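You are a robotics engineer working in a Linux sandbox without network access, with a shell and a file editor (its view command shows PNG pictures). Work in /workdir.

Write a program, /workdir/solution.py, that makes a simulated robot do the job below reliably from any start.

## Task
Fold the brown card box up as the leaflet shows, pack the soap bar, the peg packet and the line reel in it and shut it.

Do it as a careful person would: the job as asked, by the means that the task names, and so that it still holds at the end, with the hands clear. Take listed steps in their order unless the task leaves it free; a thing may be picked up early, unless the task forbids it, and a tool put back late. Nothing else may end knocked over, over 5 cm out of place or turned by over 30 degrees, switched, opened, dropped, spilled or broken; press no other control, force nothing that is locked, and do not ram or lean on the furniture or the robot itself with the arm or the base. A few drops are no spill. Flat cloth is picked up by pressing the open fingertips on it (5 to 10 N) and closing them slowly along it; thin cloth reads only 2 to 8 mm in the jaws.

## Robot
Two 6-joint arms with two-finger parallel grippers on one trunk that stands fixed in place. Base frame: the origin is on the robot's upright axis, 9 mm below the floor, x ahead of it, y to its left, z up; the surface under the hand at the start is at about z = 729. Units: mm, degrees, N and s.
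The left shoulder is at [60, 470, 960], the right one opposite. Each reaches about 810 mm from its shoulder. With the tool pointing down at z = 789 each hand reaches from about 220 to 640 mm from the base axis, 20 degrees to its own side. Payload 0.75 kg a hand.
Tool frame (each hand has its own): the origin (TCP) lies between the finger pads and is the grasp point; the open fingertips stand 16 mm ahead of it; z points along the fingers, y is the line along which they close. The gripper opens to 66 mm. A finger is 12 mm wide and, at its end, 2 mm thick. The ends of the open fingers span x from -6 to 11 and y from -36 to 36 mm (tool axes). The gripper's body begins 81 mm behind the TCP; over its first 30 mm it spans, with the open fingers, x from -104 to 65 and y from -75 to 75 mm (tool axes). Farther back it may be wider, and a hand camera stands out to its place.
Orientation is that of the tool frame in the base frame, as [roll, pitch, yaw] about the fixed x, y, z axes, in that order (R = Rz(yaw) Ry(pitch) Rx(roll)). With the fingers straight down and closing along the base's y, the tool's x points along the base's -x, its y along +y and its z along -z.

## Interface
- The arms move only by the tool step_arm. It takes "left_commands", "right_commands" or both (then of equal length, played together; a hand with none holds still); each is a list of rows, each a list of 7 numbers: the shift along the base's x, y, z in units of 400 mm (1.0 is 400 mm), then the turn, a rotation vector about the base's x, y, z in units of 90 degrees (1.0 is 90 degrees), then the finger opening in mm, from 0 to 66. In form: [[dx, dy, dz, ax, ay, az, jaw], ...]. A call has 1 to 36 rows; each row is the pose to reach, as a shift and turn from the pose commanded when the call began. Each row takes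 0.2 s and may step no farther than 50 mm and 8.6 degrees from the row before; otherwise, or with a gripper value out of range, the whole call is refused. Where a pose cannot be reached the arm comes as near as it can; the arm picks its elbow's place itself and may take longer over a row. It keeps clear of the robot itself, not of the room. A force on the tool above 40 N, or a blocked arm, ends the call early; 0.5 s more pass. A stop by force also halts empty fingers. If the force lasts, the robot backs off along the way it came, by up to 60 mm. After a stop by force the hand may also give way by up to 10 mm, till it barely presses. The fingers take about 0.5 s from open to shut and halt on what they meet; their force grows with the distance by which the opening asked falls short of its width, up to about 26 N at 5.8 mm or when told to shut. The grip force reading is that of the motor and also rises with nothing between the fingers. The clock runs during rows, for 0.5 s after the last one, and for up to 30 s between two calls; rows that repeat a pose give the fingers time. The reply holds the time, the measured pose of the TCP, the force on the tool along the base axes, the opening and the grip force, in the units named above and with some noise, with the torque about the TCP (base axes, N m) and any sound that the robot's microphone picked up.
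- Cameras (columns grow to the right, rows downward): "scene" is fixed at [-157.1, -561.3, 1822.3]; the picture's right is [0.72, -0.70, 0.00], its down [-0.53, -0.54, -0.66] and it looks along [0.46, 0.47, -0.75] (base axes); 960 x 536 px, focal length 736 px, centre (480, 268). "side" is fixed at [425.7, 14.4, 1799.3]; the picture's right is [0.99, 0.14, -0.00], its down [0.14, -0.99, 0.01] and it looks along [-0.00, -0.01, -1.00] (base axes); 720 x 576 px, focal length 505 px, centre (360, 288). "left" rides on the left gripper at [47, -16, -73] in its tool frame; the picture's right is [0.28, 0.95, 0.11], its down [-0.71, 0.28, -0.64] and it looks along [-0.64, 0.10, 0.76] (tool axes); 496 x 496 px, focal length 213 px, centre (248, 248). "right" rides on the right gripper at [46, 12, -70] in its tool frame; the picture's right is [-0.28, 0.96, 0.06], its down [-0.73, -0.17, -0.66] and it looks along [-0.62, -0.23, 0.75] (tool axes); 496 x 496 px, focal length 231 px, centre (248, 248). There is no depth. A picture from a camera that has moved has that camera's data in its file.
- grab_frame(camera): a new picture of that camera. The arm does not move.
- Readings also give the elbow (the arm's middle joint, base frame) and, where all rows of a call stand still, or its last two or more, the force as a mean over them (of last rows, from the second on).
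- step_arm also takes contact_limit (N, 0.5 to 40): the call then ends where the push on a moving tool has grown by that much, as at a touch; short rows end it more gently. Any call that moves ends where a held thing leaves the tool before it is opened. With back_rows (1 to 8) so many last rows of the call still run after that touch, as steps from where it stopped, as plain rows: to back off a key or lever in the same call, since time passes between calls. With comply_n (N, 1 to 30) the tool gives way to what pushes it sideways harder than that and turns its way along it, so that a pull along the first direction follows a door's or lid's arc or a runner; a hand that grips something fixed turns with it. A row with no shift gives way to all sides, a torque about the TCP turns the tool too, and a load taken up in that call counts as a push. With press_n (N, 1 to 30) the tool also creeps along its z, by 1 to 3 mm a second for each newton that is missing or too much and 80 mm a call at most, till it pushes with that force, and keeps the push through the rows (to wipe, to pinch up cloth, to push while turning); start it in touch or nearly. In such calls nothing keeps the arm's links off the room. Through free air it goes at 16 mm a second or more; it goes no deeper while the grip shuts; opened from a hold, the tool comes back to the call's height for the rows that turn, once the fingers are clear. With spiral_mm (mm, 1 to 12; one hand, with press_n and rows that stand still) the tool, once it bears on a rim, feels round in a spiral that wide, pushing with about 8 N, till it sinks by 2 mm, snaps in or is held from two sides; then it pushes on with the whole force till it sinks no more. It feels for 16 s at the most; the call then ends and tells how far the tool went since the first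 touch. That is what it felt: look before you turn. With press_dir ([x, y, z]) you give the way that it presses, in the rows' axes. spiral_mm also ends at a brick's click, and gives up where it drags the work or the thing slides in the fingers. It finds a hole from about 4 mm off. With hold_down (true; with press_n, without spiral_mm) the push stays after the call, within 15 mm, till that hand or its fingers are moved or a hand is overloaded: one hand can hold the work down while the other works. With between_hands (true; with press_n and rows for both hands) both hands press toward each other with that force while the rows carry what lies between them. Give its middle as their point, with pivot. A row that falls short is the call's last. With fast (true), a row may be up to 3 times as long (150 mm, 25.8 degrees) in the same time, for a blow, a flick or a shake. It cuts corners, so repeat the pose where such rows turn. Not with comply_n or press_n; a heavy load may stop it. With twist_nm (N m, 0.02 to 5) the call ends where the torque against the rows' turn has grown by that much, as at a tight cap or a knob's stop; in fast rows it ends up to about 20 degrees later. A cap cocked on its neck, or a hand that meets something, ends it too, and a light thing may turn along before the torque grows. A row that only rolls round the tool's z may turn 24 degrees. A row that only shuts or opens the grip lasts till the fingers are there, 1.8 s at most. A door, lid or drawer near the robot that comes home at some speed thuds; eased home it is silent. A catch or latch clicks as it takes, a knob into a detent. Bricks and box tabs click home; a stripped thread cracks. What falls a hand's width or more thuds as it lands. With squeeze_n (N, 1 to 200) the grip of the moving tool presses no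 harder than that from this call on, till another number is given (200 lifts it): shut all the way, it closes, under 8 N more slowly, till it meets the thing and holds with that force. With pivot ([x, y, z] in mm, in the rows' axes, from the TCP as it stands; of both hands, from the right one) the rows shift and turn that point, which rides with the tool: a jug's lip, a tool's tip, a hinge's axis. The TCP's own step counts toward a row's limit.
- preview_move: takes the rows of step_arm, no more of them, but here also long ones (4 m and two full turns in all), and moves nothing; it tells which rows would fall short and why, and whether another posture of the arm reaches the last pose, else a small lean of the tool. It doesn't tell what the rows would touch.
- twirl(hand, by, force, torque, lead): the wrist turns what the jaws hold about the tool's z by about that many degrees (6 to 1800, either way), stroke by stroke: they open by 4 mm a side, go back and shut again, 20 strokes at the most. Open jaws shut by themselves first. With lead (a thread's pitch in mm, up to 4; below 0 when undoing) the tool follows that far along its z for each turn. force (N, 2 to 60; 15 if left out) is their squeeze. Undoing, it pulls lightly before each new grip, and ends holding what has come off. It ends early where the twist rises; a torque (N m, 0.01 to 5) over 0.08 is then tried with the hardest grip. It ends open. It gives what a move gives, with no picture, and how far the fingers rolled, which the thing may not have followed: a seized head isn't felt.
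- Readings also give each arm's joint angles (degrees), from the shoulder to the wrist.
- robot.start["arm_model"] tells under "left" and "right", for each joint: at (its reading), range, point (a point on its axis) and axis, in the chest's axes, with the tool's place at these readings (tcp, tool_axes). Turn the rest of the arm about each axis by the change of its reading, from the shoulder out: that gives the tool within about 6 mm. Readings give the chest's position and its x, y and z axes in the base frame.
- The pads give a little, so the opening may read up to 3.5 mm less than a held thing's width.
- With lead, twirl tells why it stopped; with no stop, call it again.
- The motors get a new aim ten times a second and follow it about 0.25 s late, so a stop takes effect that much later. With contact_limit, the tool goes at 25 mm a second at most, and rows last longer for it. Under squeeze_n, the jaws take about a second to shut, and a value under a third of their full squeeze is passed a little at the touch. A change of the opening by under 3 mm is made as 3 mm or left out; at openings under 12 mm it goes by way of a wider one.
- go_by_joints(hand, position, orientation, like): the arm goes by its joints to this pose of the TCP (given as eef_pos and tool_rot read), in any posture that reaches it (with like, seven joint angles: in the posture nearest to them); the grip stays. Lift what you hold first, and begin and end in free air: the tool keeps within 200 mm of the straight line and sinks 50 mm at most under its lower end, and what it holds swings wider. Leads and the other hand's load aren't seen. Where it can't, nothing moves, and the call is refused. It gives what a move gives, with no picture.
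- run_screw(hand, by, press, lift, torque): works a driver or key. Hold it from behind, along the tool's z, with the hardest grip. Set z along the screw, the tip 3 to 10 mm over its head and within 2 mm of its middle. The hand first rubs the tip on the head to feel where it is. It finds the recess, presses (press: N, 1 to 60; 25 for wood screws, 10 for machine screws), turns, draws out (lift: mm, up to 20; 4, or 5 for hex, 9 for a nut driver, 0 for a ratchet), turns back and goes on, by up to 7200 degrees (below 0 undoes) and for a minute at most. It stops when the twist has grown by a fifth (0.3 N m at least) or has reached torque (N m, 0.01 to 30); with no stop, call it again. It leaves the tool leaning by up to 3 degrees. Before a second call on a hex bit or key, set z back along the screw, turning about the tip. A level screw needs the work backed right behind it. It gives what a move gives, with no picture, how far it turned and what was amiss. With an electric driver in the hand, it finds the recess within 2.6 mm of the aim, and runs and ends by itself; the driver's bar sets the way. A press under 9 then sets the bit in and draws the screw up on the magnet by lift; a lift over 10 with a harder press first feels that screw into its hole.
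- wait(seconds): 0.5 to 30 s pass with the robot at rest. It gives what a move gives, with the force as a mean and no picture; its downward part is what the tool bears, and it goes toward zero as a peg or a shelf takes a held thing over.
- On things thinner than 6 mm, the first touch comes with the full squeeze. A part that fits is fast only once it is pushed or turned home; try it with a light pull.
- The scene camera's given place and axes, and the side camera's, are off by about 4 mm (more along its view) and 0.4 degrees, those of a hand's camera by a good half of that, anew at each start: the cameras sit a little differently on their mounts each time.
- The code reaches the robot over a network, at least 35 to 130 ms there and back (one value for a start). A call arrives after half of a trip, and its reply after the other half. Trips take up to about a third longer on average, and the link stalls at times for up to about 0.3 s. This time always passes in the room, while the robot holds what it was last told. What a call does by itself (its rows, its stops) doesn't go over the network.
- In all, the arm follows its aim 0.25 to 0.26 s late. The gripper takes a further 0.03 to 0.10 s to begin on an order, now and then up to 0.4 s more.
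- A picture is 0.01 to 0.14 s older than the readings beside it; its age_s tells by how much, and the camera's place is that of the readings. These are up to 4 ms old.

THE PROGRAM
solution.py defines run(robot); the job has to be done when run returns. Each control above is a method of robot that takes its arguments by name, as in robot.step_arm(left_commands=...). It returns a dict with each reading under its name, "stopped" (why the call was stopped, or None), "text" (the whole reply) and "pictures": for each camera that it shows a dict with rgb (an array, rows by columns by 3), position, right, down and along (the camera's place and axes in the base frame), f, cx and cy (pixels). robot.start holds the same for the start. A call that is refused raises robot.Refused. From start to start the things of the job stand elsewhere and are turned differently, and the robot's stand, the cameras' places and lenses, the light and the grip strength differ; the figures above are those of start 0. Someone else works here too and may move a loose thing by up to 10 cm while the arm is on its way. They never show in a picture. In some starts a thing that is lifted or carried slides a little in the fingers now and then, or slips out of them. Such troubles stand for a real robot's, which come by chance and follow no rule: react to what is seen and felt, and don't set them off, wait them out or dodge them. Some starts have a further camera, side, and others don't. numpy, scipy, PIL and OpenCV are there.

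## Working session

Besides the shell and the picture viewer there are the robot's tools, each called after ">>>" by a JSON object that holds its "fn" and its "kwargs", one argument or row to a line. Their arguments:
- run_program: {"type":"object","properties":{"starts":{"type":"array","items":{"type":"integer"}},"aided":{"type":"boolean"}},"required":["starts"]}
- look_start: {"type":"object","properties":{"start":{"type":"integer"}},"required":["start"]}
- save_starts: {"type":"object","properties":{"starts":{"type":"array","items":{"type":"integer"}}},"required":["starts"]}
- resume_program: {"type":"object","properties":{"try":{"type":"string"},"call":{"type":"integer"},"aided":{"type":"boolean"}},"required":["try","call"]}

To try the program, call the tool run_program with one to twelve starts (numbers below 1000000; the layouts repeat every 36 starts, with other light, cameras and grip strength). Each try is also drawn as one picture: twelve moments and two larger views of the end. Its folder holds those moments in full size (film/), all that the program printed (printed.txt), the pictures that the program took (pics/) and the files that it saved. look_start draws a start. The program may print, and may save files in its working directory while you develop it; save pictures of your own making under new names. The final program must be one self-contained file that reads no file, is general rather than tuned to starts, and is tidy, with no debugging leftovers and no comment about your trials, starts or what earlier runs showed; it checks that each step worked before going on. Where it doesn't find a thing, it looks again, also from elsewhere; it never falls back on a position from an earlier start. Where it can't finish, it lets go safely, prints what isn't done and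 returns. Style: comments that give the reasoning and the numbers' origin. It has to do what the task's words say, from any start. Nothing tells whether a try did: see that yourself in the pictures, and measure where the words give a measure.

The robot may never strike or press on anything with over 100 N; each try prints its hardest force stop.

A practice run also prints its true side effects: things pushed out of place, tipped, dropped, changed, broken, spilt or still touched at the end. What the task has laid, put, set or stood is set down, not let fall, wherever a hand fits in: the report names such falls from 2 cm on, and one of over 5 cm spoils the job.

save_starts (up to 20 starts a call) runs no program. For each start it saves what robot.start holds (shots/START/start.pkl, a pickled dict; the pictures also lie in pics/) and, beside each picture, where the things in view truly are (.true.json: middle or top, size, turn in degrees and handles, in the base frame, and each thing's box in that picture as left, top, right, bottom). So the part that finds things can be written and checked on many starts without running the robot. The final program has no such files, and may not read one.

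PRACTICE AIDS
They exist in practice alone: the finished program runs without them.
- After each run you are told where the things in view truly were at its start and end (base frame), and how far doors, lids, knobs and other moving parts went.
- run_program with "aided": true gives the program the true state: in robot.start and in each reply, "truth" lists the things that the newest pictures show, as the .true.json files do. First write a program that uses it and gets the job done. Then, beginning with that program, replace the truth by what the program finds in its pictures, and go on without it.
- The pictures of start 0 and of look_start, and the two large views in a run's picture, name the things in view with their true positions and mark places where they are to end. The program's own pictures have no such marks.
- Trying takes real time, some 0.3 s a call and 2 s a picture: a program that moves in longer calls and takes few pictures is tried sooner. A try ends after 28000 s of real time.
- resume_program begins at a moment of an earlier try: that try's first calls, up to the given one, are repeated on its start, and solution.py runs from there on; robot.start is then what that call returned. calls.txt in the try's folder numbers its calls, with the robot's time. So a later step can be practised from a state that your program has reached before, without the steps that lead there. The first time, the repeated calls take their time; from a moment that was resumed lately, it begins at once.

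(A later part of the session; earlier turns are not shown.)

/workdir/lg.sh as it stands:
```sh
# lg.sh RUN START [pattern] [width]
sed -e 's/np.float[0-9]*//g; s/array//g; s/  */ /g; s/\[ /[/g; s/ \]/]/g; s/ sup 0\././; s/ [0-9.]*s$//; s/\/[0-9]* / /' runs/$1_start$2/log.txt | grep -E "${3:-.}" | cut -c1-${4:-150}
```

```bash
cd /workdir && cat src/c_model.py src/d_eyes.py src/d_goods.py
```

```text
# ---------------------------------------------------------------- the blank

CARD = 2.8
HALF_U, HALF_V, WALL = 96.6, 89.1, 51.1
EAR_V = 85.7


def mirrored(half):
    return half + [(-u, v) for u, v in half[::-1]]


def die_cut():
    """name: (parent, point of the crease, its axis, outline), in the flat blank's frame."""
    cut = {
        "base": (None, (0, 0), X, mirrored([(96.6, -89.1), (96.6, 89.1)])),
        "front": ("base", (0, -89.1), -X, mirrored([(98, -140.2), (98, -96), (96.6, -89.1)])),
        "top": ("front", (0, -140.2), -X, mirrored([(93.5, -147), (93.5, -140.2)])),
        "inner": ("top", (0, -147), -X, mirrored([(36, -196.7), (38, -200), (70, -200), (72, -196.7), (91, -196.7), (93.5, -147)])),
        "back": ("base", (0, 89.1), X, mirrored([(96.6, 89.1), (96.6, 140.2)])),
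        "lid": ("back", (0, 140.2), X, mirrored([(92.1, 140.2), (92.1, 308.6)])),
        "flap": ("lid", (0, 308.6), X, mirrored([(87.5, 308.6), (75.4, 351)])),
    }
    for s in (-1, 1):
        cut["side", s] = ("base", (s * 96.6, 0), -s * Y, [(s * u, v) for u, v in [(96.6, -85.7), (147.7, -85.7), (147.7, 85.7), (96.6, 85.7)]])
        cut["wing", s] = ("lid", (s * 92.1, 224), -s * Y, [(s * u, v) for u, v in [(92.1, 146), (103, 149), (113, 156.5), (122, 167), (135, 193), (135, 284.8), (92.1, 301.5)]])
        for e in (-1, 1):
            cut["ear", s, e] = (("side", s), (s * 122, e * 85.7), e * X, [(s * u, e * v) for u, v in [(99.7, 85.7), (146, 85.7), (146, 125.5), (136, 145 - 0.7 * e), (99.7, 145 - 0.7 * e)]])
    return cut


CUT = die_cut()
PANELS = list(CUT)
SLOTS = [[(s * 36, -85.0), (s * 72, -85.0), (s * 72, -79.8), (s * 36, -79.8)] for s in (-1, 1)]


def inside(outline, points):
    """Which of the points (n by 2) lie in a polygon."""
    a = np.asarray(outline, float)
    b = np.roll(a, -1, 0)
    u, v = points[:, :1], points[:, 1:2]
    cross = (a[:, 1] > v) != (b[:, 1] > v)
    at = a[:, 0] + (v - a[:, 1]) * (b[:, 0] - a[:, 0]) / (b[:, 1] - a[:, 1] + 1e-12)
    return (cross & (u < at)).sum(1) % 2 == 1


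def edge_samples(spacing=7):
    """Points on the cut edges and creases: panel number, place, outward normal, is it a crease."""
    rows = []
    for k, name in enumerate(PANELS):
        _, point, axis, outline = CUT[name]
        for ring in [outline] + (SLOTS if name == "base" else []):
            ring, hole = np.array(ring, float), ring is not outline
            for a, b in zip(ring, np.roll(ring, -1, 0)):
                n = int(np.linalg.norm(b - a) / spacing)
                if n == 0:
                    continue
                places = a + (b - a) * ((np.arange(n) + 0.5) / n)[:, None]
                out = unit([b[1] - a[1], a[0] - b[0]])
                if inside(ring, places[:1] + 0.1 * out)[0] != hole:
                    out = -out
                for p in places:
                    beyond = [other for other in PANELS if other != name and inside(CUT[other][3], (p + 0.3 * out)[None])[0]]
                    if not beyond or beyond[0] == CUT[name][0]:
                        rows.append((k, *p, 0, *out, 0, bool(beyond)))
    rows = np.array(rows)
    return rows[:, 0].astype(int), rows[:, 1:4], rows[:, 4:7], rows[:, 7] > 0


EDGE_PANEL, EDGE_PLACE, EDGE_OUT, EDGE_CREASE = edge_samples()


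def frames(angles):
    """Pose of each panel in the box's frame, for crease angles given by name."""
    out = {None: np.eye(4)}
    for name, (parent, point, axis, _) in CUT.items():
        angle = angles.get(name, 0)
        out[name] = out[parent] @ about(np.array([*point, 0.0]), axis, angle) if angle else out[parent]
    return out


# ---------------------------------------------------------------- pictures

class View:
    def __init__(self, picture):
        self.rgb = np.ascontiguousarray(picture["rgb"])
        u, _, v = np.linalg.svd(np.array([picture["right"], picture["down"], picture["along"]], float).T)
        self.given = pose(picture["position"], u @ v)
        self.place = self.given.copy()
        self.f, self.centre = picture["f"], np.array([picture["cx"], picture["cy"]]) - 0.5
        r, g, b = cv2.split(np.log(self.rgb.astype(np.float32) + 12))
        self.tones = cv2.merge([(r + g + b) / 3, r - g, (r + g) / 2 - b])
        light = cv2.GaussianBlur(self.rgb.max(2), (0, 0), 1)
        dark = (light < 0.36 * np.percentile(light, 85)).astype(np.uint8)
        self.dark = cv2.dilate(cv2.morphologyEx(dark, cv2.MORPH_OPEN, np.ones((7, 7), np.uint8)), np.ones((7, 7), np.uint8))

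    def project(self, points, place=None):
        p = apply(inverse(self.place if place is None else place), points)
        return self.centre + self.f * p[..., :2] / np.maximum(p[..., 2:], 5)

    def cast(self, pixels, z):
        """Where the pixels' rays meet the level plane at height z."""
        pixels = np.asarray(pixels, float)
        rays = np.concatenate([(pixels - self.centre) / self.f, np.ones_like(pixels[..., :1])], -1) @ self.place[:3, :3].T
        return self.place[:3, 3] + rays * (z - self.place[2, 3]) / np.minimum(rays[..., 2:], -1e-3)


def sample(image, pixels, outside=0):
    flat = pixels.reshape(len(pixels), -1, 2).astype(np.float32)
    got = cv2.remap(image, flat[..., 0], flat[..., 1], cv2.INTER_LINEAR, borderMode=cv2.BORDER_CONSTANT, borderValue=outside)
    return got.reshape(pixels.shape[:-1] + image.shape[2:])


def hidden(points, eye, panels, own=None):
    """Which points a panel hides from the eye."""
    out = np.zeros(len(points), bool)
    for k, name in enumerate(PANELS):
        back = inverse(panels[k])
        e, p = apply(back, eye), apply(back, points)
        test = np.flatnonzero((p[:, 2] * np.sign(e[2]) < -0.5) & (own != k))
        hit = p[test] + (e - p[test]) * (p[test, 2] / (p[test, 2] - e[2]))[:, None]
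        out[test] |= inside(CUT[name][3], hit)
    return out


def panel_poses(box, angles):
    f = frames(angles)
    return np.array([box @ f[name] for name in PANELS])


class Edges:
    """The box's edges that a view should show, and how well the picture backs each at each sideways offset."""

    def __init__(self, view, place, panels, reach, skip=()):
        eye = place[:3, 3]
        t = panels[EDGE_PANEL]
        mid = np.einsum("nij,nj->ni", t[:, :3, :3], EDGE_PLACE) + t[:, :3, 3]
        out, up = np.einsum("nij,nj->ni", t[:, :3, :3], EDGE_OUT), t[:, :3, 2]
        sight = unit(eye - mid)
        face = np.sign((sight * up).sum(1))
        pixel = view.project(mid, place)
        along = view.project(mid + np.cross(up, out), place) - pixel
        scale = np.linalg.norm(along, axis=1) + 1e-9
        along /= scale[:, None]
        normal = along[:, ::-1] * [1, -1]
        across = ((view.project(mid + out, place) - pixel) * normal).sum(1)
        thick = abs(((view.project(mid + up, place) - pixel) * normal).sum(1)) * CARD
        parent = panels[[PANELS.index(CUT[n][0] or n) for n in PANELS]][EDGE_PANEL][:, :3, 2]
        bent = EDGE_CREASE & ((parent * up).sum(1) < 0.94)
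        rim = ~EDGE_CREASE & ((sight * out).sum(1) > 0) & (thick > 0.35)
        lift = np.where(rim, 0, face * CARD / 2)
        self.local = EDGE_PLACE + lift[:, None] * Z
        pixel = view.project(mid + up * lift[:, None], place)
        size = view.rgb.shape[1::-1]
        keep = (apply(inverse(place), mid)[:, 2] > 25) & (pixel > 3).all(1) & (pixel < np.subtract(size, 4)).all(1)
        keep &= ~np.isin(EDGE_PANEL, [PANELS.index(n) for n in skip])
        keep &= ~EDGE_CREASE | bent | ((abs(across) > 0.3) & (face > 0))
        keep[keep] = ~hidden((mid + 2 * sight)[keep], eye, panels, EDGE_PANEL[keep])
        keep &= sample(view.dark, pixel[None], 1)[0] == 0
        self.index = np.flatnonzero(keep)
        self.view, self.reach = view, reach
        self.local, self.panel, self.pixel, self.normal = self.local[keep], EDGE_PANEL[keep], pixel[keep], normal[keep]
        self.weight = np.clip(scale[keep] * 7 / 6, 0.3, 1)
        self.offsets = np.arange(-reach, reach + 1.0)
        if not keep.any():
            self.score = np.zeros((0, len(self.offsets)))
            return
        rim, bent, crease = rim[keep], bent[keep], EDGE_CREASE[keep]
        span = np.arange(-reach - 9, reach + 10.0)
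        run = np.linspace(-1, 1, 7) * np.clip(3.5 * scale[keep], 3, 7)[:, None]
        grid = self.pixel[:, None, None] + span[:, None, None] * self.normal[:, None, None] + run[:, None, :, None] * along[keep][:, None, None]
        profile = sample(view.tones, grid).mean(2)
        blind = ndimage.maximum_filter1d(sample(view.dark, grid, 1).max(2), 5, 1) > 0
        slope = ndimage.gaussian_filter1d(profile, 1.2, 1, order=1)
        step = np.sqrt(((slope / [0.016, 0.0045, 0.008]) ** 2).sum(2))
        width = np.where(crease, 1.7 * abs(across[keep]), 0.5 * thick[keep])
        ridge = np.zeros_like(step)
        sigmas = np.array([1.0, 1.5, 2.2, 3.2])
        nearest = abs(np.log(width[:, None] / sigmas + 1e-9)).argmin(1)
        for k, sigma in enumerate(sigmas):
            line = profile[nearest == k, :, 0]
            smooth = ndimage.gaussian_filter1d(line, 0.7 * sigma, 1)
            d = int(round(2.2 * sigma))
            left, right = np.roll(smooth, d, 1) - smooth, np.roll(smooth, -d, 1) - smooth
            ridge[nearest == k] = np.maximum(0, np.minimum((left + right) / 2, 2 * np.minimum(left, right)))
        raw = np.where((crease & ~bent)[:, None], ridge / 0.022, np.where(rim[:, None], np.maximum(ridge / 0.04, np.minimum(0.6 * step, 1.5 + 0.02 * step)), step))
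        raw = ndimage.gaussian_filter1d(raw, 0.6, 1)
        score = raw ** 2 / (raw ** 2 + 3) * (raw / (ndimage.maximum_filter1d(raw, 7, 1) + 1e-6)) ** 4
        self.score = np.where(blind, 0.1, score)[:, 9:-9]

    def shift(self, place, panels):
        t = panels[self.panel]
        points = np.einsum("nij,nj->ni", t[:, :3, :3], self.local) + t[:, :3, 3]
        return ((self.view.project(points, place) - self.pixel) * self.normal).sum(1)


def align(views, scene, spread, skip=(), search=True, x=None):
    """Fit numbers x (prior: zero, give or take spread) so that the edges of scene(x) lie on those in the views.

    scene(x) gives the cameras' poses and the panels' poses.
    """
    spread = np.asarray(spread, float)
    n = len(spread)
    x = np.zeros(n) if x is None else np.asarray(x) / spread
    rng = np.random.default_rng(0)
    for reach in (36, 10, 6) if search else (10, 6):
        places, panels = scene(x * spread)
        edges = [Edges(v, p, panels, reach, skip) for v, p in zip(views, places)]
        columns = []
        for k in range(n):
            places, panels = scene((x + 0.01 * np.eye(n)[k]) * spread)
            columns.append(np.concatenate([e.shift(p, panels) for e, p in zip(edges, places)]) / 0.01)
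        jac = np.array(columns).T
        score, weight = np.concatenate([e.score for e in edges]), np.concatenate([e.weight for e in edges])
        if len(score) < 10:
            return x * spread, np.diag(spread ** 2), 0.0
        offsets, rows = edges[0].offsets, np.arange(len(score))
        d = np.zeros(n)
        if reach > 10:
            crowd = rng.normal(size=(600, n))
            crowd[0] = 0
            for blur in (6, 6, 4, 4, 2.5, 2.5, 1.5, 1.5):
                soft = ndimage.gaussian_filter1d(score, blur, 1, mode="nearest") * blur ** 0.5
                soft = (soft - soft.mean(1, keepdims=True)) * weight[:, None]
                soft[:, [0, -1]] = 0
                at = np.clip(np.rint(crowd @ jac.T).astype(int) + reach, 0, 2 * reach)
                merit = soft[rows, at].sum(1) - 0.25 * ((x + crowd) ** 2).sum(1)
                best = crowd[np.argsort(-merit)[:30]]
                shape = np.linalg.cholesky(np.linalg.inv(n * jac.T @ jac / len(jac) / blur ** 2 + 4 * np.eye(n)))
                crowd = np.r_[best, np.repeat(best, 15, 0) + rng.normal(size=(450, n)) @ shape.T]
            d = best[0]
        for sigma in {36: (3, 2.5, 2, 2), 10: (3, 2.5, 2, 2, 1.5, 1.5), 6: (1.5, 1.5, 1.2, 1.2, 1.2, 1.2)}[reach]:
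            near = score * np.exp(-0.5 * ((offsets - (jac @ d)[:, None]) / sigma) ** 2)
            total = near.sum(1)
            trust = 0.5 * weight * total ** 2 / (total ** 2 + 0.3) / sigma ** 2
            info = jac.T @ (jac * trust[:, None]) + np.eye(n)
            d = np.linalg.solve(info, jac.T @ (trust * (near @ offsets) / (total + 1e-9)) - x)
        x = x + d
    support = (weight * np.minimum(total, 1)).sum() / (weight.sum() + 5)
    return x * spread, np.linalg.inv(info) * np.outer(spread, spread), support


def nudge(t, x, centre=None):
    """Pose t shifted by x[:3] (mm) and turned by x[3:6] (degrees, base axes) about a centre."""
    centre = t[:3, 3] if centre is None else centre
    r = rot(np.radians(x[3:6]))
    return pose(centre + x[:3] - r @ centre, r) @ t


# ---------------------------------------------------------------- looking

CELL = 2.5
TABLE = np.stack(np.meshgrid(np.arange(-200, 1000, CELL), np.arange(-600, 900, CELL), indexing="ij"), -1)


def from_above(view, image, z, outside=0):
    """A picture laid out on the level plane at height z, one pixel for each cell of TABLE."""
    return sample(image, view.project(np.dstack([TABLE, np.full(TABLE.shape[:2], z)])), outside)


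def edge_maps(view, z):
    """For twelve directions of an edge's normal, how much each cell of a level plane looks like such an edge."""
    tones = from_above(view, cv2.GaussianBlur(view.tones, (0, 0), 0.8), z) / np.float32([0.016, 0.0045, 0.008])
    blind = cv2.dilate(from_above(view, view.dark, z, 1), np.ones((5, 5), np.uint8)) > 0
    gx, gy = np.gradient(tones, axis=(0, 1))
    xx, xy, yy = [cv2.GaussianBlur((a * b).sum(2), (0, 0), 0.9) for a, b in ((gx, gx), (gx, gy), (gy, gy))]
    maps = []
    for a in np.radians(np.arange(12) * 30.0):
        score = np.maximum(0, ((xx - yy) * float(np.cos(a)) + 2 * xy * float(np.sin(a))) / (xx + yy + 3)) ** 2 * ~blind
        maps.append((score - cv2.blur(score, (13, 13))) * ~blind)
    return maps


def search(views, z, angles, skip=()):
    """The pose on the table at which the box's level edges fit the views best, and how clearly it beats any other."""
    panels = panel_poses(np.eye(4), angles)[EDGE_PANEL]
    points = np.einsum("nij,nj->ni", panels[:, :3, :3], EDGE_PLACE) + panels[:, :3, 3]
    runs = np.einsum("nij,nj->ni", panels[:, :3, :3], np.cross(Z, EDGE_OUT))
    use = (abs(runs[:, 2]) < 0.35) & (points[:, 2] < 60) & ~np.isin(EDGE_PANEL, [PANELS.index(name) for name in skip])
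    points, runs, weights = points[use], runs[use], np.where(EDGE_CREASE[use], 0.3, 1).astype(np.float32)
    layers = np.rint(points[:, 2] / 12.5) * 12.5
    margin = int(380 / CELL)
    size = np.subtract(TABLE.shape[:2], 2 * margin)
    yaws, total = np.arange(-50, 50.5, 1.25), 0
    for view in views:
        maps = {layer: edge_maps(view, z + layer) for layer in set(layers)}
        fit = np.zeros((len(yaws), *size), np.float32)
        for sheet, yaw in zip(fit, yaws):
            cells = np.rint(points @ turn(Z, yaw).T / CELL).astype(int) + margin
            ways = np.rint((heading(runs.T) + yaw + 90) / 15).astype(int) % 12
            for (i, j, _), way, layer, weight in zip(cells, ways, layers, weights):
                sheet += weight * maps[layer][way][i:i + size[0], j:j + size[1]]
        total = total + ndimage.uniform_filter(ndimage.maximum_filter(fit, (4, 9, 9)), (2, 3, 3)) ** 2
    k, i, j = np.unravel_index(total.argmax(), total.shape)
    best = total[k, i, j]
    total[:, max(0, i - 12):i + 13, max(0, j - 12):j + 13] = 0
    return pose([*TABLE[i + margin, j + margin], z], turn(Z, yaws[k])), best / total.max()


FLAT = panel_poses(np.eye(4), {})


class Eyes:
    """The cameras, and the fit of their errors and the arms' on the flat blank."""

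    def __init__(self, robot, arms):
        self.robot, self.arms = robot, arms
        pictures = robot.start["pictures"]
        self.fixed = [camera for camera in pictures if camera not in HANDS]
        self.mount = {camera: np.zeros(6) for camera in pictures}
        self.first = {camera: self.view(camera, picture) for camera, picture in pictures.items()}
        self.bracket = {h: inverse(arms[h].reading) @ self.first[h].given for h in HANDS}

    def view(self, camera, picture=None):
        view = View(picture or self.robot.grab_frame(camera=camera)["pictures"][camera])
        view.camera, view.seen = camera, None
        if camera in HANDS:
            view.q = self.arms[camera].q.copy()
            view.bracket = inverse(self.arms[camera].chain(view.q)[0]) @ view.given
        view.place = self.place(view)
        return view

    def place(self, view):
        error = self.mount[view.camera]
        given = self.arms[view.camera].true(view.q) @ view.bracket if view.camera in HANDS else view.given
        return given @ pose(error[:3], rot(np.radians(error[3:])))

    def shows(self, hand, goal, points):
        """Which points the hand's camera would show from a pose; the fingers fill the picture's lower half."""
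        view = self.first[hand]
        share = view.project(points, goal @ self.bracket[hand]) / view.rgb.shape[1::-1]
        return ((share > 0.03) & (share < [0.97, 0.42])).all(-1)

    def sight(self, view, box):
        """Where a camera stands in the flat blank's frame, by its picture alone."""
        place = inverse(box) @ self.place(view)
        x, spread, view.support = align([view], lambda x: ([nudge(place, x, 0 * Z)], FLAT), [12, 12, 7, 1.5, 1.5, 3])
        view.seen = nudge(place, x, 0 * Z)
        view.weights = np.linalg.cholesky(np.linalg.inv(spread + np.diag([0.5, 0.5, 0.5, 0.1, 0.1, 0.1]) ** 2)).T

    def calibrate(self, views, box, anew=False):
        """Fit the blank's pose, the joints' offsets and the cameras' mounts to the sightings; odd ones count little."""
        for view in views:
            if anew or view.seen is None:
                self.sight(view, box)
        errors = [self.arms[h].error for h in HANDS] + list(self.mount.values())
        spread = np.r_[[1, 0.5, 0.5, 2, 2, 2] * 2, np.concatenate([np.repeat([2, 0.25] if c in HANDS else [4, 0.4], 3) for c in self.mount]), 50, 50, 20, 10]

        def misses(x):
            x = x * spread
            for error, values in zip(errors, x[:-4].reshape(-1, 6)):
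                error[:] = values
            moved = nudge(box, np.r_[x[-4:-1], 0, 0, x[-1]])
            motions = [inverse(moved) @ self.place(v) @ inverse(v.seen) for v in views]
            return np.array([v.weights @ np.r_[m[:3, 3], np.degrees(rotvec(m))] for v, m in zip(views, motions)]), moved

        x = np.r_[np.concatenate(errors), np.zeros(4)] / spread
        miss = misses(x)[0]
        jac = np.stack([(misses(x + step)[0] - miss) * 1e3 for step in 1e-3 * np.eye(len(x))], -1)
        trust = np.ones(len(views))
        for scale in np.geomspace(2000, 20, 12):
            step = np.linalg.solve(np.einsum("n,nij,nik->jk", trust, jac, jac) + np.eye(len(x)), -np.einsum("n,nij,ni->j", trust, jac, miss) - x)
            trust = 1 / (1 + ((miss + jac @ step) ** 2).sum(1) / scale)
        return misses(x + step)[1], trust


def branch(names):
    """These panels and all that hang on them."""
    out = list(names)
    for name, (parent, *_) in CUT.items():
        if parent in out and name not in out:
            out.append(name)
    return out


def refine(views, box, angles, loose, skip=(), slide=0):
    """Fit the box's pose on the table and the loose creases' angles; with slide (mm), search that far for the pose."""
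    def state(x):
        return nudge(box, np.r_[x[:2], 0, 0, 0, x[2]]), {**angles, **{name: angles[name] + a for name, a in zip(loose, x[3:])}}

    def scene(x):
        shifts = np.zeros((len(views), 3)) if slide else x[3 + len(loose):].reshape(-1, 3)
        return [pose(shift) @ view.place for view, shift in zip(views, shifts)], panel_poses(*state(x))

    spread = [slide, slide, slide / 3] if slide else [3, 3, 1] + [2.5] * len(loose) + [0.3 if view.camera in HANDS else 1 for view in views for _ in "xyz"]
    x, _, support = align(views, scene, spread, skip, slide > 0)
    return *state(x), support


def merit(views, box, angles, skip=()):
    """How much of the edges that the views should show they do show, less what is missing."""
    panels = panel_poses(box, angles)
    edges = [Edges(view, view.place, panels, 1, skip) for view in views]
    return sum(e.weight @ (e.score.max(1, initial=0) - 0.35) for e in edges)


def track(views, box, angles, worked):
    """Follow the box: its pose by the panels that were left alone, then each worked crease's angle, then all at once."""
    box = refine(views, box, angles, [], branch(worked), 12)[0]
    for k, name in enumerate(worked):
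        skip = set(PANELS) - set(branch([name])) | set(branch(worked[k + 1:]))
        options = np.arange(-36 if name[0] == "ear" else 0, 115, 0.7 if name in ("back", "lid") else 2)
        angles = max(({**angles, name: a} for a in options), key=lambda option: merit(views, box, option, skip))
    return refine(views, box, angles, list(angles))


def disc(radius):
    size = 2 * int(radius / CELL) + 1
    return cv2.getStructuringElement(cv2.MORPH_ELLIPSE, (size, size))


def cells(points):
    """Indices into TABLE for points of the base frame."""
    index = np.clip(np.rint((np.asarray(points)[..., :2] - TABLE[0, 0]) / CELL), 0, np.subtract(TABLE.shape[:2], 1)).astype(int)
    return index[..., 0], index[..., 1]


def chart(views, box):
    """For each cell, how far it is from the things that stand on the table, and how far inside the table's edge."""
    places = apply(inverse(box), np.c_[TABLE.reshape(-1, 2), np.zeros(TABLE.size // 2)])
    blank = np.any([inside(outline, places) for *_, outline in CUT.values()], 0).reshape(TABLE.shape[:2]).astype(np.uint8)
    blank = cv2.dilate(blank, disc(10))
    border = cv2.dilate(blank, disc(50)) > blank
    votes = 100.0 * blank
    for view in views:
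        tones = cv2.GaussianBlur(from_above(view, view.tones, box[2, 3]), (0, 0), 1.5)
        seen = from_above(view, view.dark | (view.rgb[..., 0] > 245), box[2, 3], 1) == 0
        seen &= np.linalg.norm(TABLE - view.place[:2, 3], axis=2) < 2.5 * (view.place[2, 3] - box[2, 3])
        if (border & seen).sum() > 1500:
            wood = np.median(tones[border & seen], 0)
            like = (((tones - wood) / [0.6, 0.035 + 0.08 * wood[2], max(0.075, 0.25 * wood[2])]) ** 2).sum(2) < 1
            votes += seen * (cv2.morphologyEx(like.astype(np.uint8), cv2.MORPH_OPEN, disc(10)) - 0.4)
    parts = ndimage.label(cv2.morphologyEx((votes > 0).astype(np.uint8), cv2.MORPH_OPEN, disc(10)))[0]
    bare = (parts == parts[cells(box[:3, 3])]).astype(np.uint8)
    top = cv2.fillConvexPoly(np.zeros_like(bare), cv2.convexHull(cv2.findNonZero(bare)), 1)
    things = cv2.morphologyEx(top & (1 - bare) & (votes != 0), cv2.MORPH_OPEN, disc(40))
    return [CELL * (ndimage.distance_transform_edt(free) - ndimage.distance_transform_edt(1 - free)) for free in (1 - things, top)]



# ---------------------------------------------------------------- the goods

GOODS = {"soap bar": (80, 50, [0, -0.8, 1]), "peg packet": (86, 42, [0, -0.5, -0.5]), "line reel": (54, 54, [0, 0.75, -0.35])}
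TALL = 22
FINE = 1.25


def traits(view, grid, hue):
    """What a view shows on a level grid: the way that edges run (two numbers), colour, and print."""
    pixels = view.project(grid)
    tones = cv2.GaussianBlur(sample(cv2.GaussianBlur(view.tones, (0, 0), 0.7), pixels), (0, 0), 0.6)
    seen = 1 - cv2.dilate(sample(view.dark, pixels, 1), np.ones((5, 5), np.uint8)).astype(np.float32)
    gx, gy = np.gradient(tones / np.float32([0.03, 0.012, 0.02]), axis=(0, 1))
    xx, xy, yy = [cv2.GaussianBlur((a * b).sum(2), (0, 0), 0.7) for a, b in ((gx, gx), (gx, gy), (gy, gy))]
    colour = tones @ np.float32(hue)
    colour -= cv2.blur(colour * seen, (121, 121)) / (cv2.blur(seen, (121, 121)) + 0.01)
    a, b, c = [cv2.blur(m * seen, (7, 7)) for m in (xx, xy, yy)]
    busy = a + c - np.hypot(a - c, 2 * b)
    return np.dstack([(xx - yy) / (xx + yy + 3), 2 * xy / (xx + yy + 3), colour, busy / (busy + 3)]) * seen[..., None]


def stencil(name, yaw, scale):
    """The weights that the traits have for a thing's top, turned by yaw."""
    length, width, _ = GOODS[name]
    x, y = np.mgrid[-48:49, -48:49] * FINE
    u, v, _ = np.moveaxis(np.dstack([x, y, 0 * x]) @ turn(Z, yaw), -1, 0)
    out = np.hypot(u, v) - scale * width / 2 if length == width else np.maximum(abs(u) - scale * length / 2, abs(v) - scale * width / 2)
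    gx, gy = np.gradient(np.tanh(out / 2))
    rim, halo, label = [band / band.sum() for band in ((-9 < out) & (out < -1), (2 < out) & (out < 12), out < -10)]
    return np.dstack([*np.array([gx * gx - gy * gy, 2 * gx * gy]) / (gx * gx + gy * gy).sum(), 3 * (rim - halo), 0.5 * label]).astype(np.float32)


def locate(view, name, centre, reach):
    """How well a thing's top fits the level plane through a centre at best, within reach of it; its pose and its width."""
    length, width, hue = GOODS[name]
    steps = np.arange(-reach - 60, reach + 60.1, FINE)
    grid = np.stack(np.meshgrid(steps, steps, 0, indexing="ij"), -1)[:, :, 0] + centre
    maps, found = traits(view, grid, hue), []
    for yaw in range(0, 180, 180 if length == width else 10 if reach > 50 else 3):
        for scale in (1,) if reach > 50 else (0.94, 1, 1.06):
            _, fit, _, (j, i) = cv2.minMaxLoc(cv2.matchTemplate(maps, stencil(name, yaw, scale), cv2.TM_CCORR))
            found.append((fit, pose(grid[i + 48, j + 48], turn(Z, yaw)), scale * width))
    best = max(found, key=lambda option: option[0])
    return locate(view, name, best[1][:3, 3], 10) if reach > 50 else best
```

```bash
cd /workdir; cat fake.py
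```

```text
# kinematic stand-in: python3 fake.py START [START..]  (checks reach/syntax only)
import sys,os,runpy,pickle,json,glob,numpy as np,traceback
sys.path.insert(0,'/workdir'); import lib
from scipy.spatial.transform import Rotation
class Fake:
    class Refused(Exception): pass
    def __init__(s,i):
        s.start=pickle.load(open(f'/workdir/shots/{i}/start.pkl','rb')); T={}
        for f in sorted(glob.glob(f'/workdir/shots/{i}/pics/*.true.json'))[::-1]:
            for t in json.load(open(f))['things']: T[t['name']]=t
        s.start['truth']=list(T.values()); s.r=dict(s.start); s.a={h:lib.Arm(s.start,h) for h in lib.HANDS}; s.n=0
    def step_arm(s,**k):
        s.r=dict(s.r); s.n+=1
        for h,a in s.a.items():
            rows=k.get(h+'_commands')
            if not rows: continue
            assert len(rows)<=36
            d=np.diff(np.array([[0]*7]+rows),axis=0)
            assert np.linalg.norm(d[:,:3],axis=1).max()*400<=50 and np.linalg.norm(d[:,3:6],axis=1).max()*90<=14
            c=a.command
            for r in rows:
                a.command=lib.pose(c[:3,3]+400*np.array(r[:3]),lib.rot(np.array(r[3:6])*np.pi/2)@c[:3,:3])
                q,m=a.solve(a.command,a.q); q=q+lib.SAG*a.loads(q); b=a.band(q); a.q=np.clip(a.q,q-b,q+b)
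            T=a.chain(a.q)[0]
            s.r.update({h+'_eef_pos':T[:3,3],h+'_tool_rot':Rotation.from_matrix(T[:3,:3]).as_euler('xyz',degrees=True),h+'_joint angles':np.insert(a.q,2,0),h+'_finger_gap':r[6]})
        s.r['t']+=.2*len(k.get('left_commands') or k['right_commands'])+.6
        return s.r
    def wait(s,**k): return s.r
    def preview_move(s,**k): return {"text":""}
    def grab_frame(s,camera): return {'pictures':{camera:s.start['pictures'][camera]},'truth':s.start['truth']}
os.makedirs('/tmp/fk',exist_ok=True); os.chdir('/tmp/fk')
for i in sys.argv[1:]:
    open('log.txt','w'); r=Fake(i)
    try: runpy.run_path('/workdir/solution.py')['run'](r); print(i,'ok',r.n,round(r.r['t']))
    except Exception: print(i,traceback.format_exc()[-700:])
```

```bash
cd /workdir && sh lg.sh 114 4 'front|top' 170 | head -30; sh lg.sh 114 12 '^[0-9F]|MOVE' 130 | head -70; sed -n 292,300p src/f_job.py
```

```text
 # crease top 1.0 (0, -1)
 in -3.1,5.0 out 32.9,43.0 (52.6) P [0. 0. -17.] F [1.2 -9. 20.2] o 52.4 g 3.8 top=36 inner=13 
381 t714 top [378.7 317.1] 0.1 top=16 | err 0.5 e+++3 top-3.66
 # crease top 0.8 (0, -1)
 in -4.3,5.0 out 31.6,43.0 (53.7) P [0. 0. -17.] F [1.6 -6.1 21.5] o 52.2 g 4.1 top=58 inner=13 
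398 t741 top [375.9 320.9] 0.4 top=31 | err 0.4.65
 # crease top 1.3 (0, -1)
 in -14.4,4.3 out 14.0,32.5 (66.6) P [0. 0. -17.] F [0. -0.7 22.6] o 40.1 g 0.0 top=90 inner=10 
414 t768 top [375.1 331.6] 0.4 top=40 | err 0.6 e+++3.67
 # crease top 1.8 (0, -1)
 in -13.1,4.3 out -6.4,9.6 (123.6) P [0. 0. -17.] F [-0.6 -5.5 13.7] o 8.6 g 0.0 top=123 inner=4 
432 t799 top [373.8 342.3] 0.1 top=70 | err 1.2 e+++3.69
 # crease top 1.4 (0, -1)
 in -38.5,4.0 out -21.9,18.4 (140.0) P [0. 0. -17.] F [0.4 -4.8 14.1] o 21.9 g 0.0 top=141 inner=7 
445 t824 top [372.4 344.6] -0.1 top=84 | err 1.4 e-++3 s--3.73
 # crease front 1.6 (0, -1)
 in -5.5,3.9 out 30.1,40.0 (53.1) P [0. 0. -17.] F [2.4 -7.7 20.3] o 50.7 g 6.8 front=48 top=93 inner=2 e+-=82 s+=85 clicks 0
465 t864 front [371.7 353.1] -0.7 e-+=85 s-=88 front=20 s+=85 | err 0.9 e-++3 s--4.74
 # crease front 1.6 (0, -1)
 in -10.2,3.6 out 22.0,37.0 (59.3) P [0. 0. -17.] F [-1. -5.2 23.2] o 46.4 g 4.9 front=81 top=81 inner=1 e+-=98 s+=83 clicks 0
481 t893 front [370.7 353.1] -0.9 e-+=85 s-=88 top=77 front=43 | err 0.6 e-++3 s--4.76
 # crease front 2.7 (-10, -1)
 in -8.6,3.5 out 14.9,26.6 (60.7) P [0. 0. -17.] F [1.8 -9.5 20.5] o 32.9 g 6.8 front=92 top=73 inner=-0 e+-=107 s+=84 clicks 0
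498 t924 front [372.2 354.5] -1.6 e-+=85 top=71 front=45 | err 0.9 e-++3 s--3.75
 # crease front 9.5 (-10, -1)
 in -10.8,3.1 out 7.5,23.3 (72.1) P [0. 0. -17.] F [-2.8 -5.4 22.1] o 27.2 g 0.0 front=105 top=63 inner=-1 e+-=145 s+=64 clicks 0
517 t961 front [370. 349.9] -1.3 e-+=85 s-=71 e+-=84 top=68 front=51 s+=72 | err 1.0 s-+13 e+--4.72 0.4s BAD
523 t978 pose [330.9 134.] 34.5 e+-=87 front=58 s+=90 | err 1.2 s--3 s+-17.61 0.1s BAD
530 t988 front [332.1 133.7] 34.5 front=58 | err 1.5.67
 # crease front 53.2 (25, -1)
49 t108 pose [397.8 300.9] 0.4 | err 0.6.77
53 t109 pose [397.8 300.9] 0.4 | err 0.7.78
61 t121 pose [426.3 294.5] 5.1 | err 0.7.78
69 t131 pose [416.8 298.6] 8.0 | err 0.5.78
77 t141 pose [424.7 297.9] 9.3 | err 0.4.78
97 t179 s- [426.1 297.5] 9.3 s-=29 | err 0.7.77
113 t204 s- [437.2 300.2] 10.1 s-=50 | err 0.8.77
125 t222 s- [441.4 300.1] 10.0 e-+=-1 s-=77 e--=-1 | err 0.5 e-+-28 s--5.74 1.1s BAD
140 t250 s- [440.6 300.2] 9.9 e-+=-15 s-=89 e--=-14 | err 0.7.78
147 t267 pose [420. 297.8] 11.5 | err 1.0.78
166 t306 s+ [423.9 298.6] 11.4 s+=0 | err 1.1.79
185 t342 s+ [424.3 297.8] 12.2 s+=6 | err 0.4.80
202 t370 s+ [417.3 296.6] 11.9 s+=29 | err 0.9.77
217 t396 s+ [408.5 295.8] 11.3 s+=37 | err 1.0 s++3.78
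231 t418 s+ [399.3 295.9] 10.9 e+-=0 s+=72 e++=0 | err 0.9.77
 MOVE 429.5 row 17 (left hand): the held thing left the tool; the commanded [] 17 [446. 290. 732.]
247 t448 s+ [396.5 296.4] 10.8 e+-=0 s+=85 e++=0 | err 1.6.79
262 t478 s+ [390.8 295.8] 10.5 e+-=-8 s+=87 e++=-9 | err 0.5.80
277 t507 s+ [386.9 296.1] 10.4 e+-=-13 s+=88 e++=-13 | err 0.7.80
283 t518 pose [400.1 319.5] 0.3 | err 0.5.79
294 t548 e++ [404.4 316.4] 2.4 e++=84 | err 0.7.84
305 t581 e-+ [404.4 315.8] 1.2 e-+=86 | err 0.5.83
316 t614 e+- [412.4 329.1] -7.7 e+-=81 | err 0.5.81
320 t616 e+- [412.4 329.1] -7.7 e+-=81 | err 0.5 e+--84.79 0.5s BAD
326 t629 pose [399. 320.7] -0.3 | err 0.4.76
337 t659 e-- [400.2 326.2] 1.5 e--=85 | err 0.7.78
343 t672 pose [379.7 308.7] -0.3 | err 0.7.74
350 t687 pose [380.8 310.1] -0.3 | err 0.5.74
 MOVE 714.7 row 23 (left hand): the held thing left the tool; the commanded [] 23 [368. 177. 729.]
375 t732 top [380.6 317.7] -0.7 inner=6 top=13 | err 0.3 inner-6 top+4.75
392 t760 top [380.7 320.6] -0.5 inner=11 top=27 | err 1.2 inner-11 top+10.72 0.5s BAD
408 t787 top [380.5 310.9] -0.7 top=48 | err 0.9.73
420 t812 top [379.4 315.6] -0.8 top=74 | err 0.3.79
441 t852 front [379.4 326.9] -1.6 front=20 | err 0.5.78
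458 t883 front [378.9 319.9] -1.9 top=70 front=48 | err 1.0.80
464 t900 pose [343.8 153.7] 18.8 e+-=86 s+=88 | err 0.9 e+--6.76
471 t909 front [343.8 152.8] 18.6 front=47 e+-=86 | err 1.0.70
 MOVE 931.2 row 3 (right hand): the held thing left the tool; the commanded [] 3 [325. 257. 728.] [328. 81. 759.]
 MOVE 935.9 row 3 (right hand): the held thing left the tool; the commanded [] 3 [325. 257. 728.] [328. 79. 751.]
 MOVE 940.2 row 2 (right hand): the held thing left the tool; the commanded [] 2 [325. 257. 728.] [329. 76. 746.]
515 t970 pose [346.9 157.4] 18.8 inner=97 top=82 | err 2.0 inner-3 top+4.73
522 t986 pose [401.1 193.2] 0.1 inner=97 top=82 | err 0.7 top+4.76
548 t1026 w- [401.6 192.9] -0.1 w-=15 top=82 | err 0.6 top+3.79
565 t1053 w- [401.9 192.2] -0.5 w-=44 | err 0.5.81
580 t1082 w- [403.1 191.8] -0.5 w-=91 | err 0.4.81
595 t1110 w- [403.9 191.4] -0.5 w-=98 | err 0.4.82
616 t1147 w+ [399.8 191.] 0.3 e+-=90 w+=10 | err 0.6.80
634 t1184 w+ [397.3 189.] 1.4 e--=90 e+-=90 w+=36 | err 0.5.79
651 t1217 w+ [396. 189.] 2.1 e--=90 e+-=90 w+=62 | err 1.2.80
665 t1244 w+ [393.2 189.] 2.1 e--=90 e+-=90 w+=96 | err 1.1.79
688 t1288 flap [394.8 184.7] 2.5 e--=90 flap=27 e+-=90 | err 1.1.84
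705 t1317 flap [397.2 195.] 2.8 e--=90 flap=59 e+-=90 | err 1.4.83
720 t1345 flap [397.5 193.5] 3.0 e--=90 flap=70 e+-=90 | err 1.6.83
729 t1378 back [397.7 200.8] 3.0 back=32 e--=90 e+-=90 | err 0.6 inner+3 top-3.83
            r = turn(Z, s * e * tilt) @ np.array([np.cross(flip * Z, -s * X), flip * Z, -s * X]).T
            tipped = about(corner, self.box[:3, 0], e * tip * np.interp(load, [0, 12, 130], [0, 0.6, 1]))
            at = [s * (146 - 22 + out), e * (EAR_V + 30 - tilt / 6), 0]
            return tipped @ self.box @ frames({("side", s): side, name: angle})[name] @ pose(at - r @ TIP, r), jaw

        def above(way, angle, jaw):
            return lifted((pose(held(way, stands, angle, jaw, 22)[0][:3, 3], held(way, 86, angle, jaw)[0][:3, :3]), jaw), 16)

        now, side = self.angles.get(name, 0), 82
```

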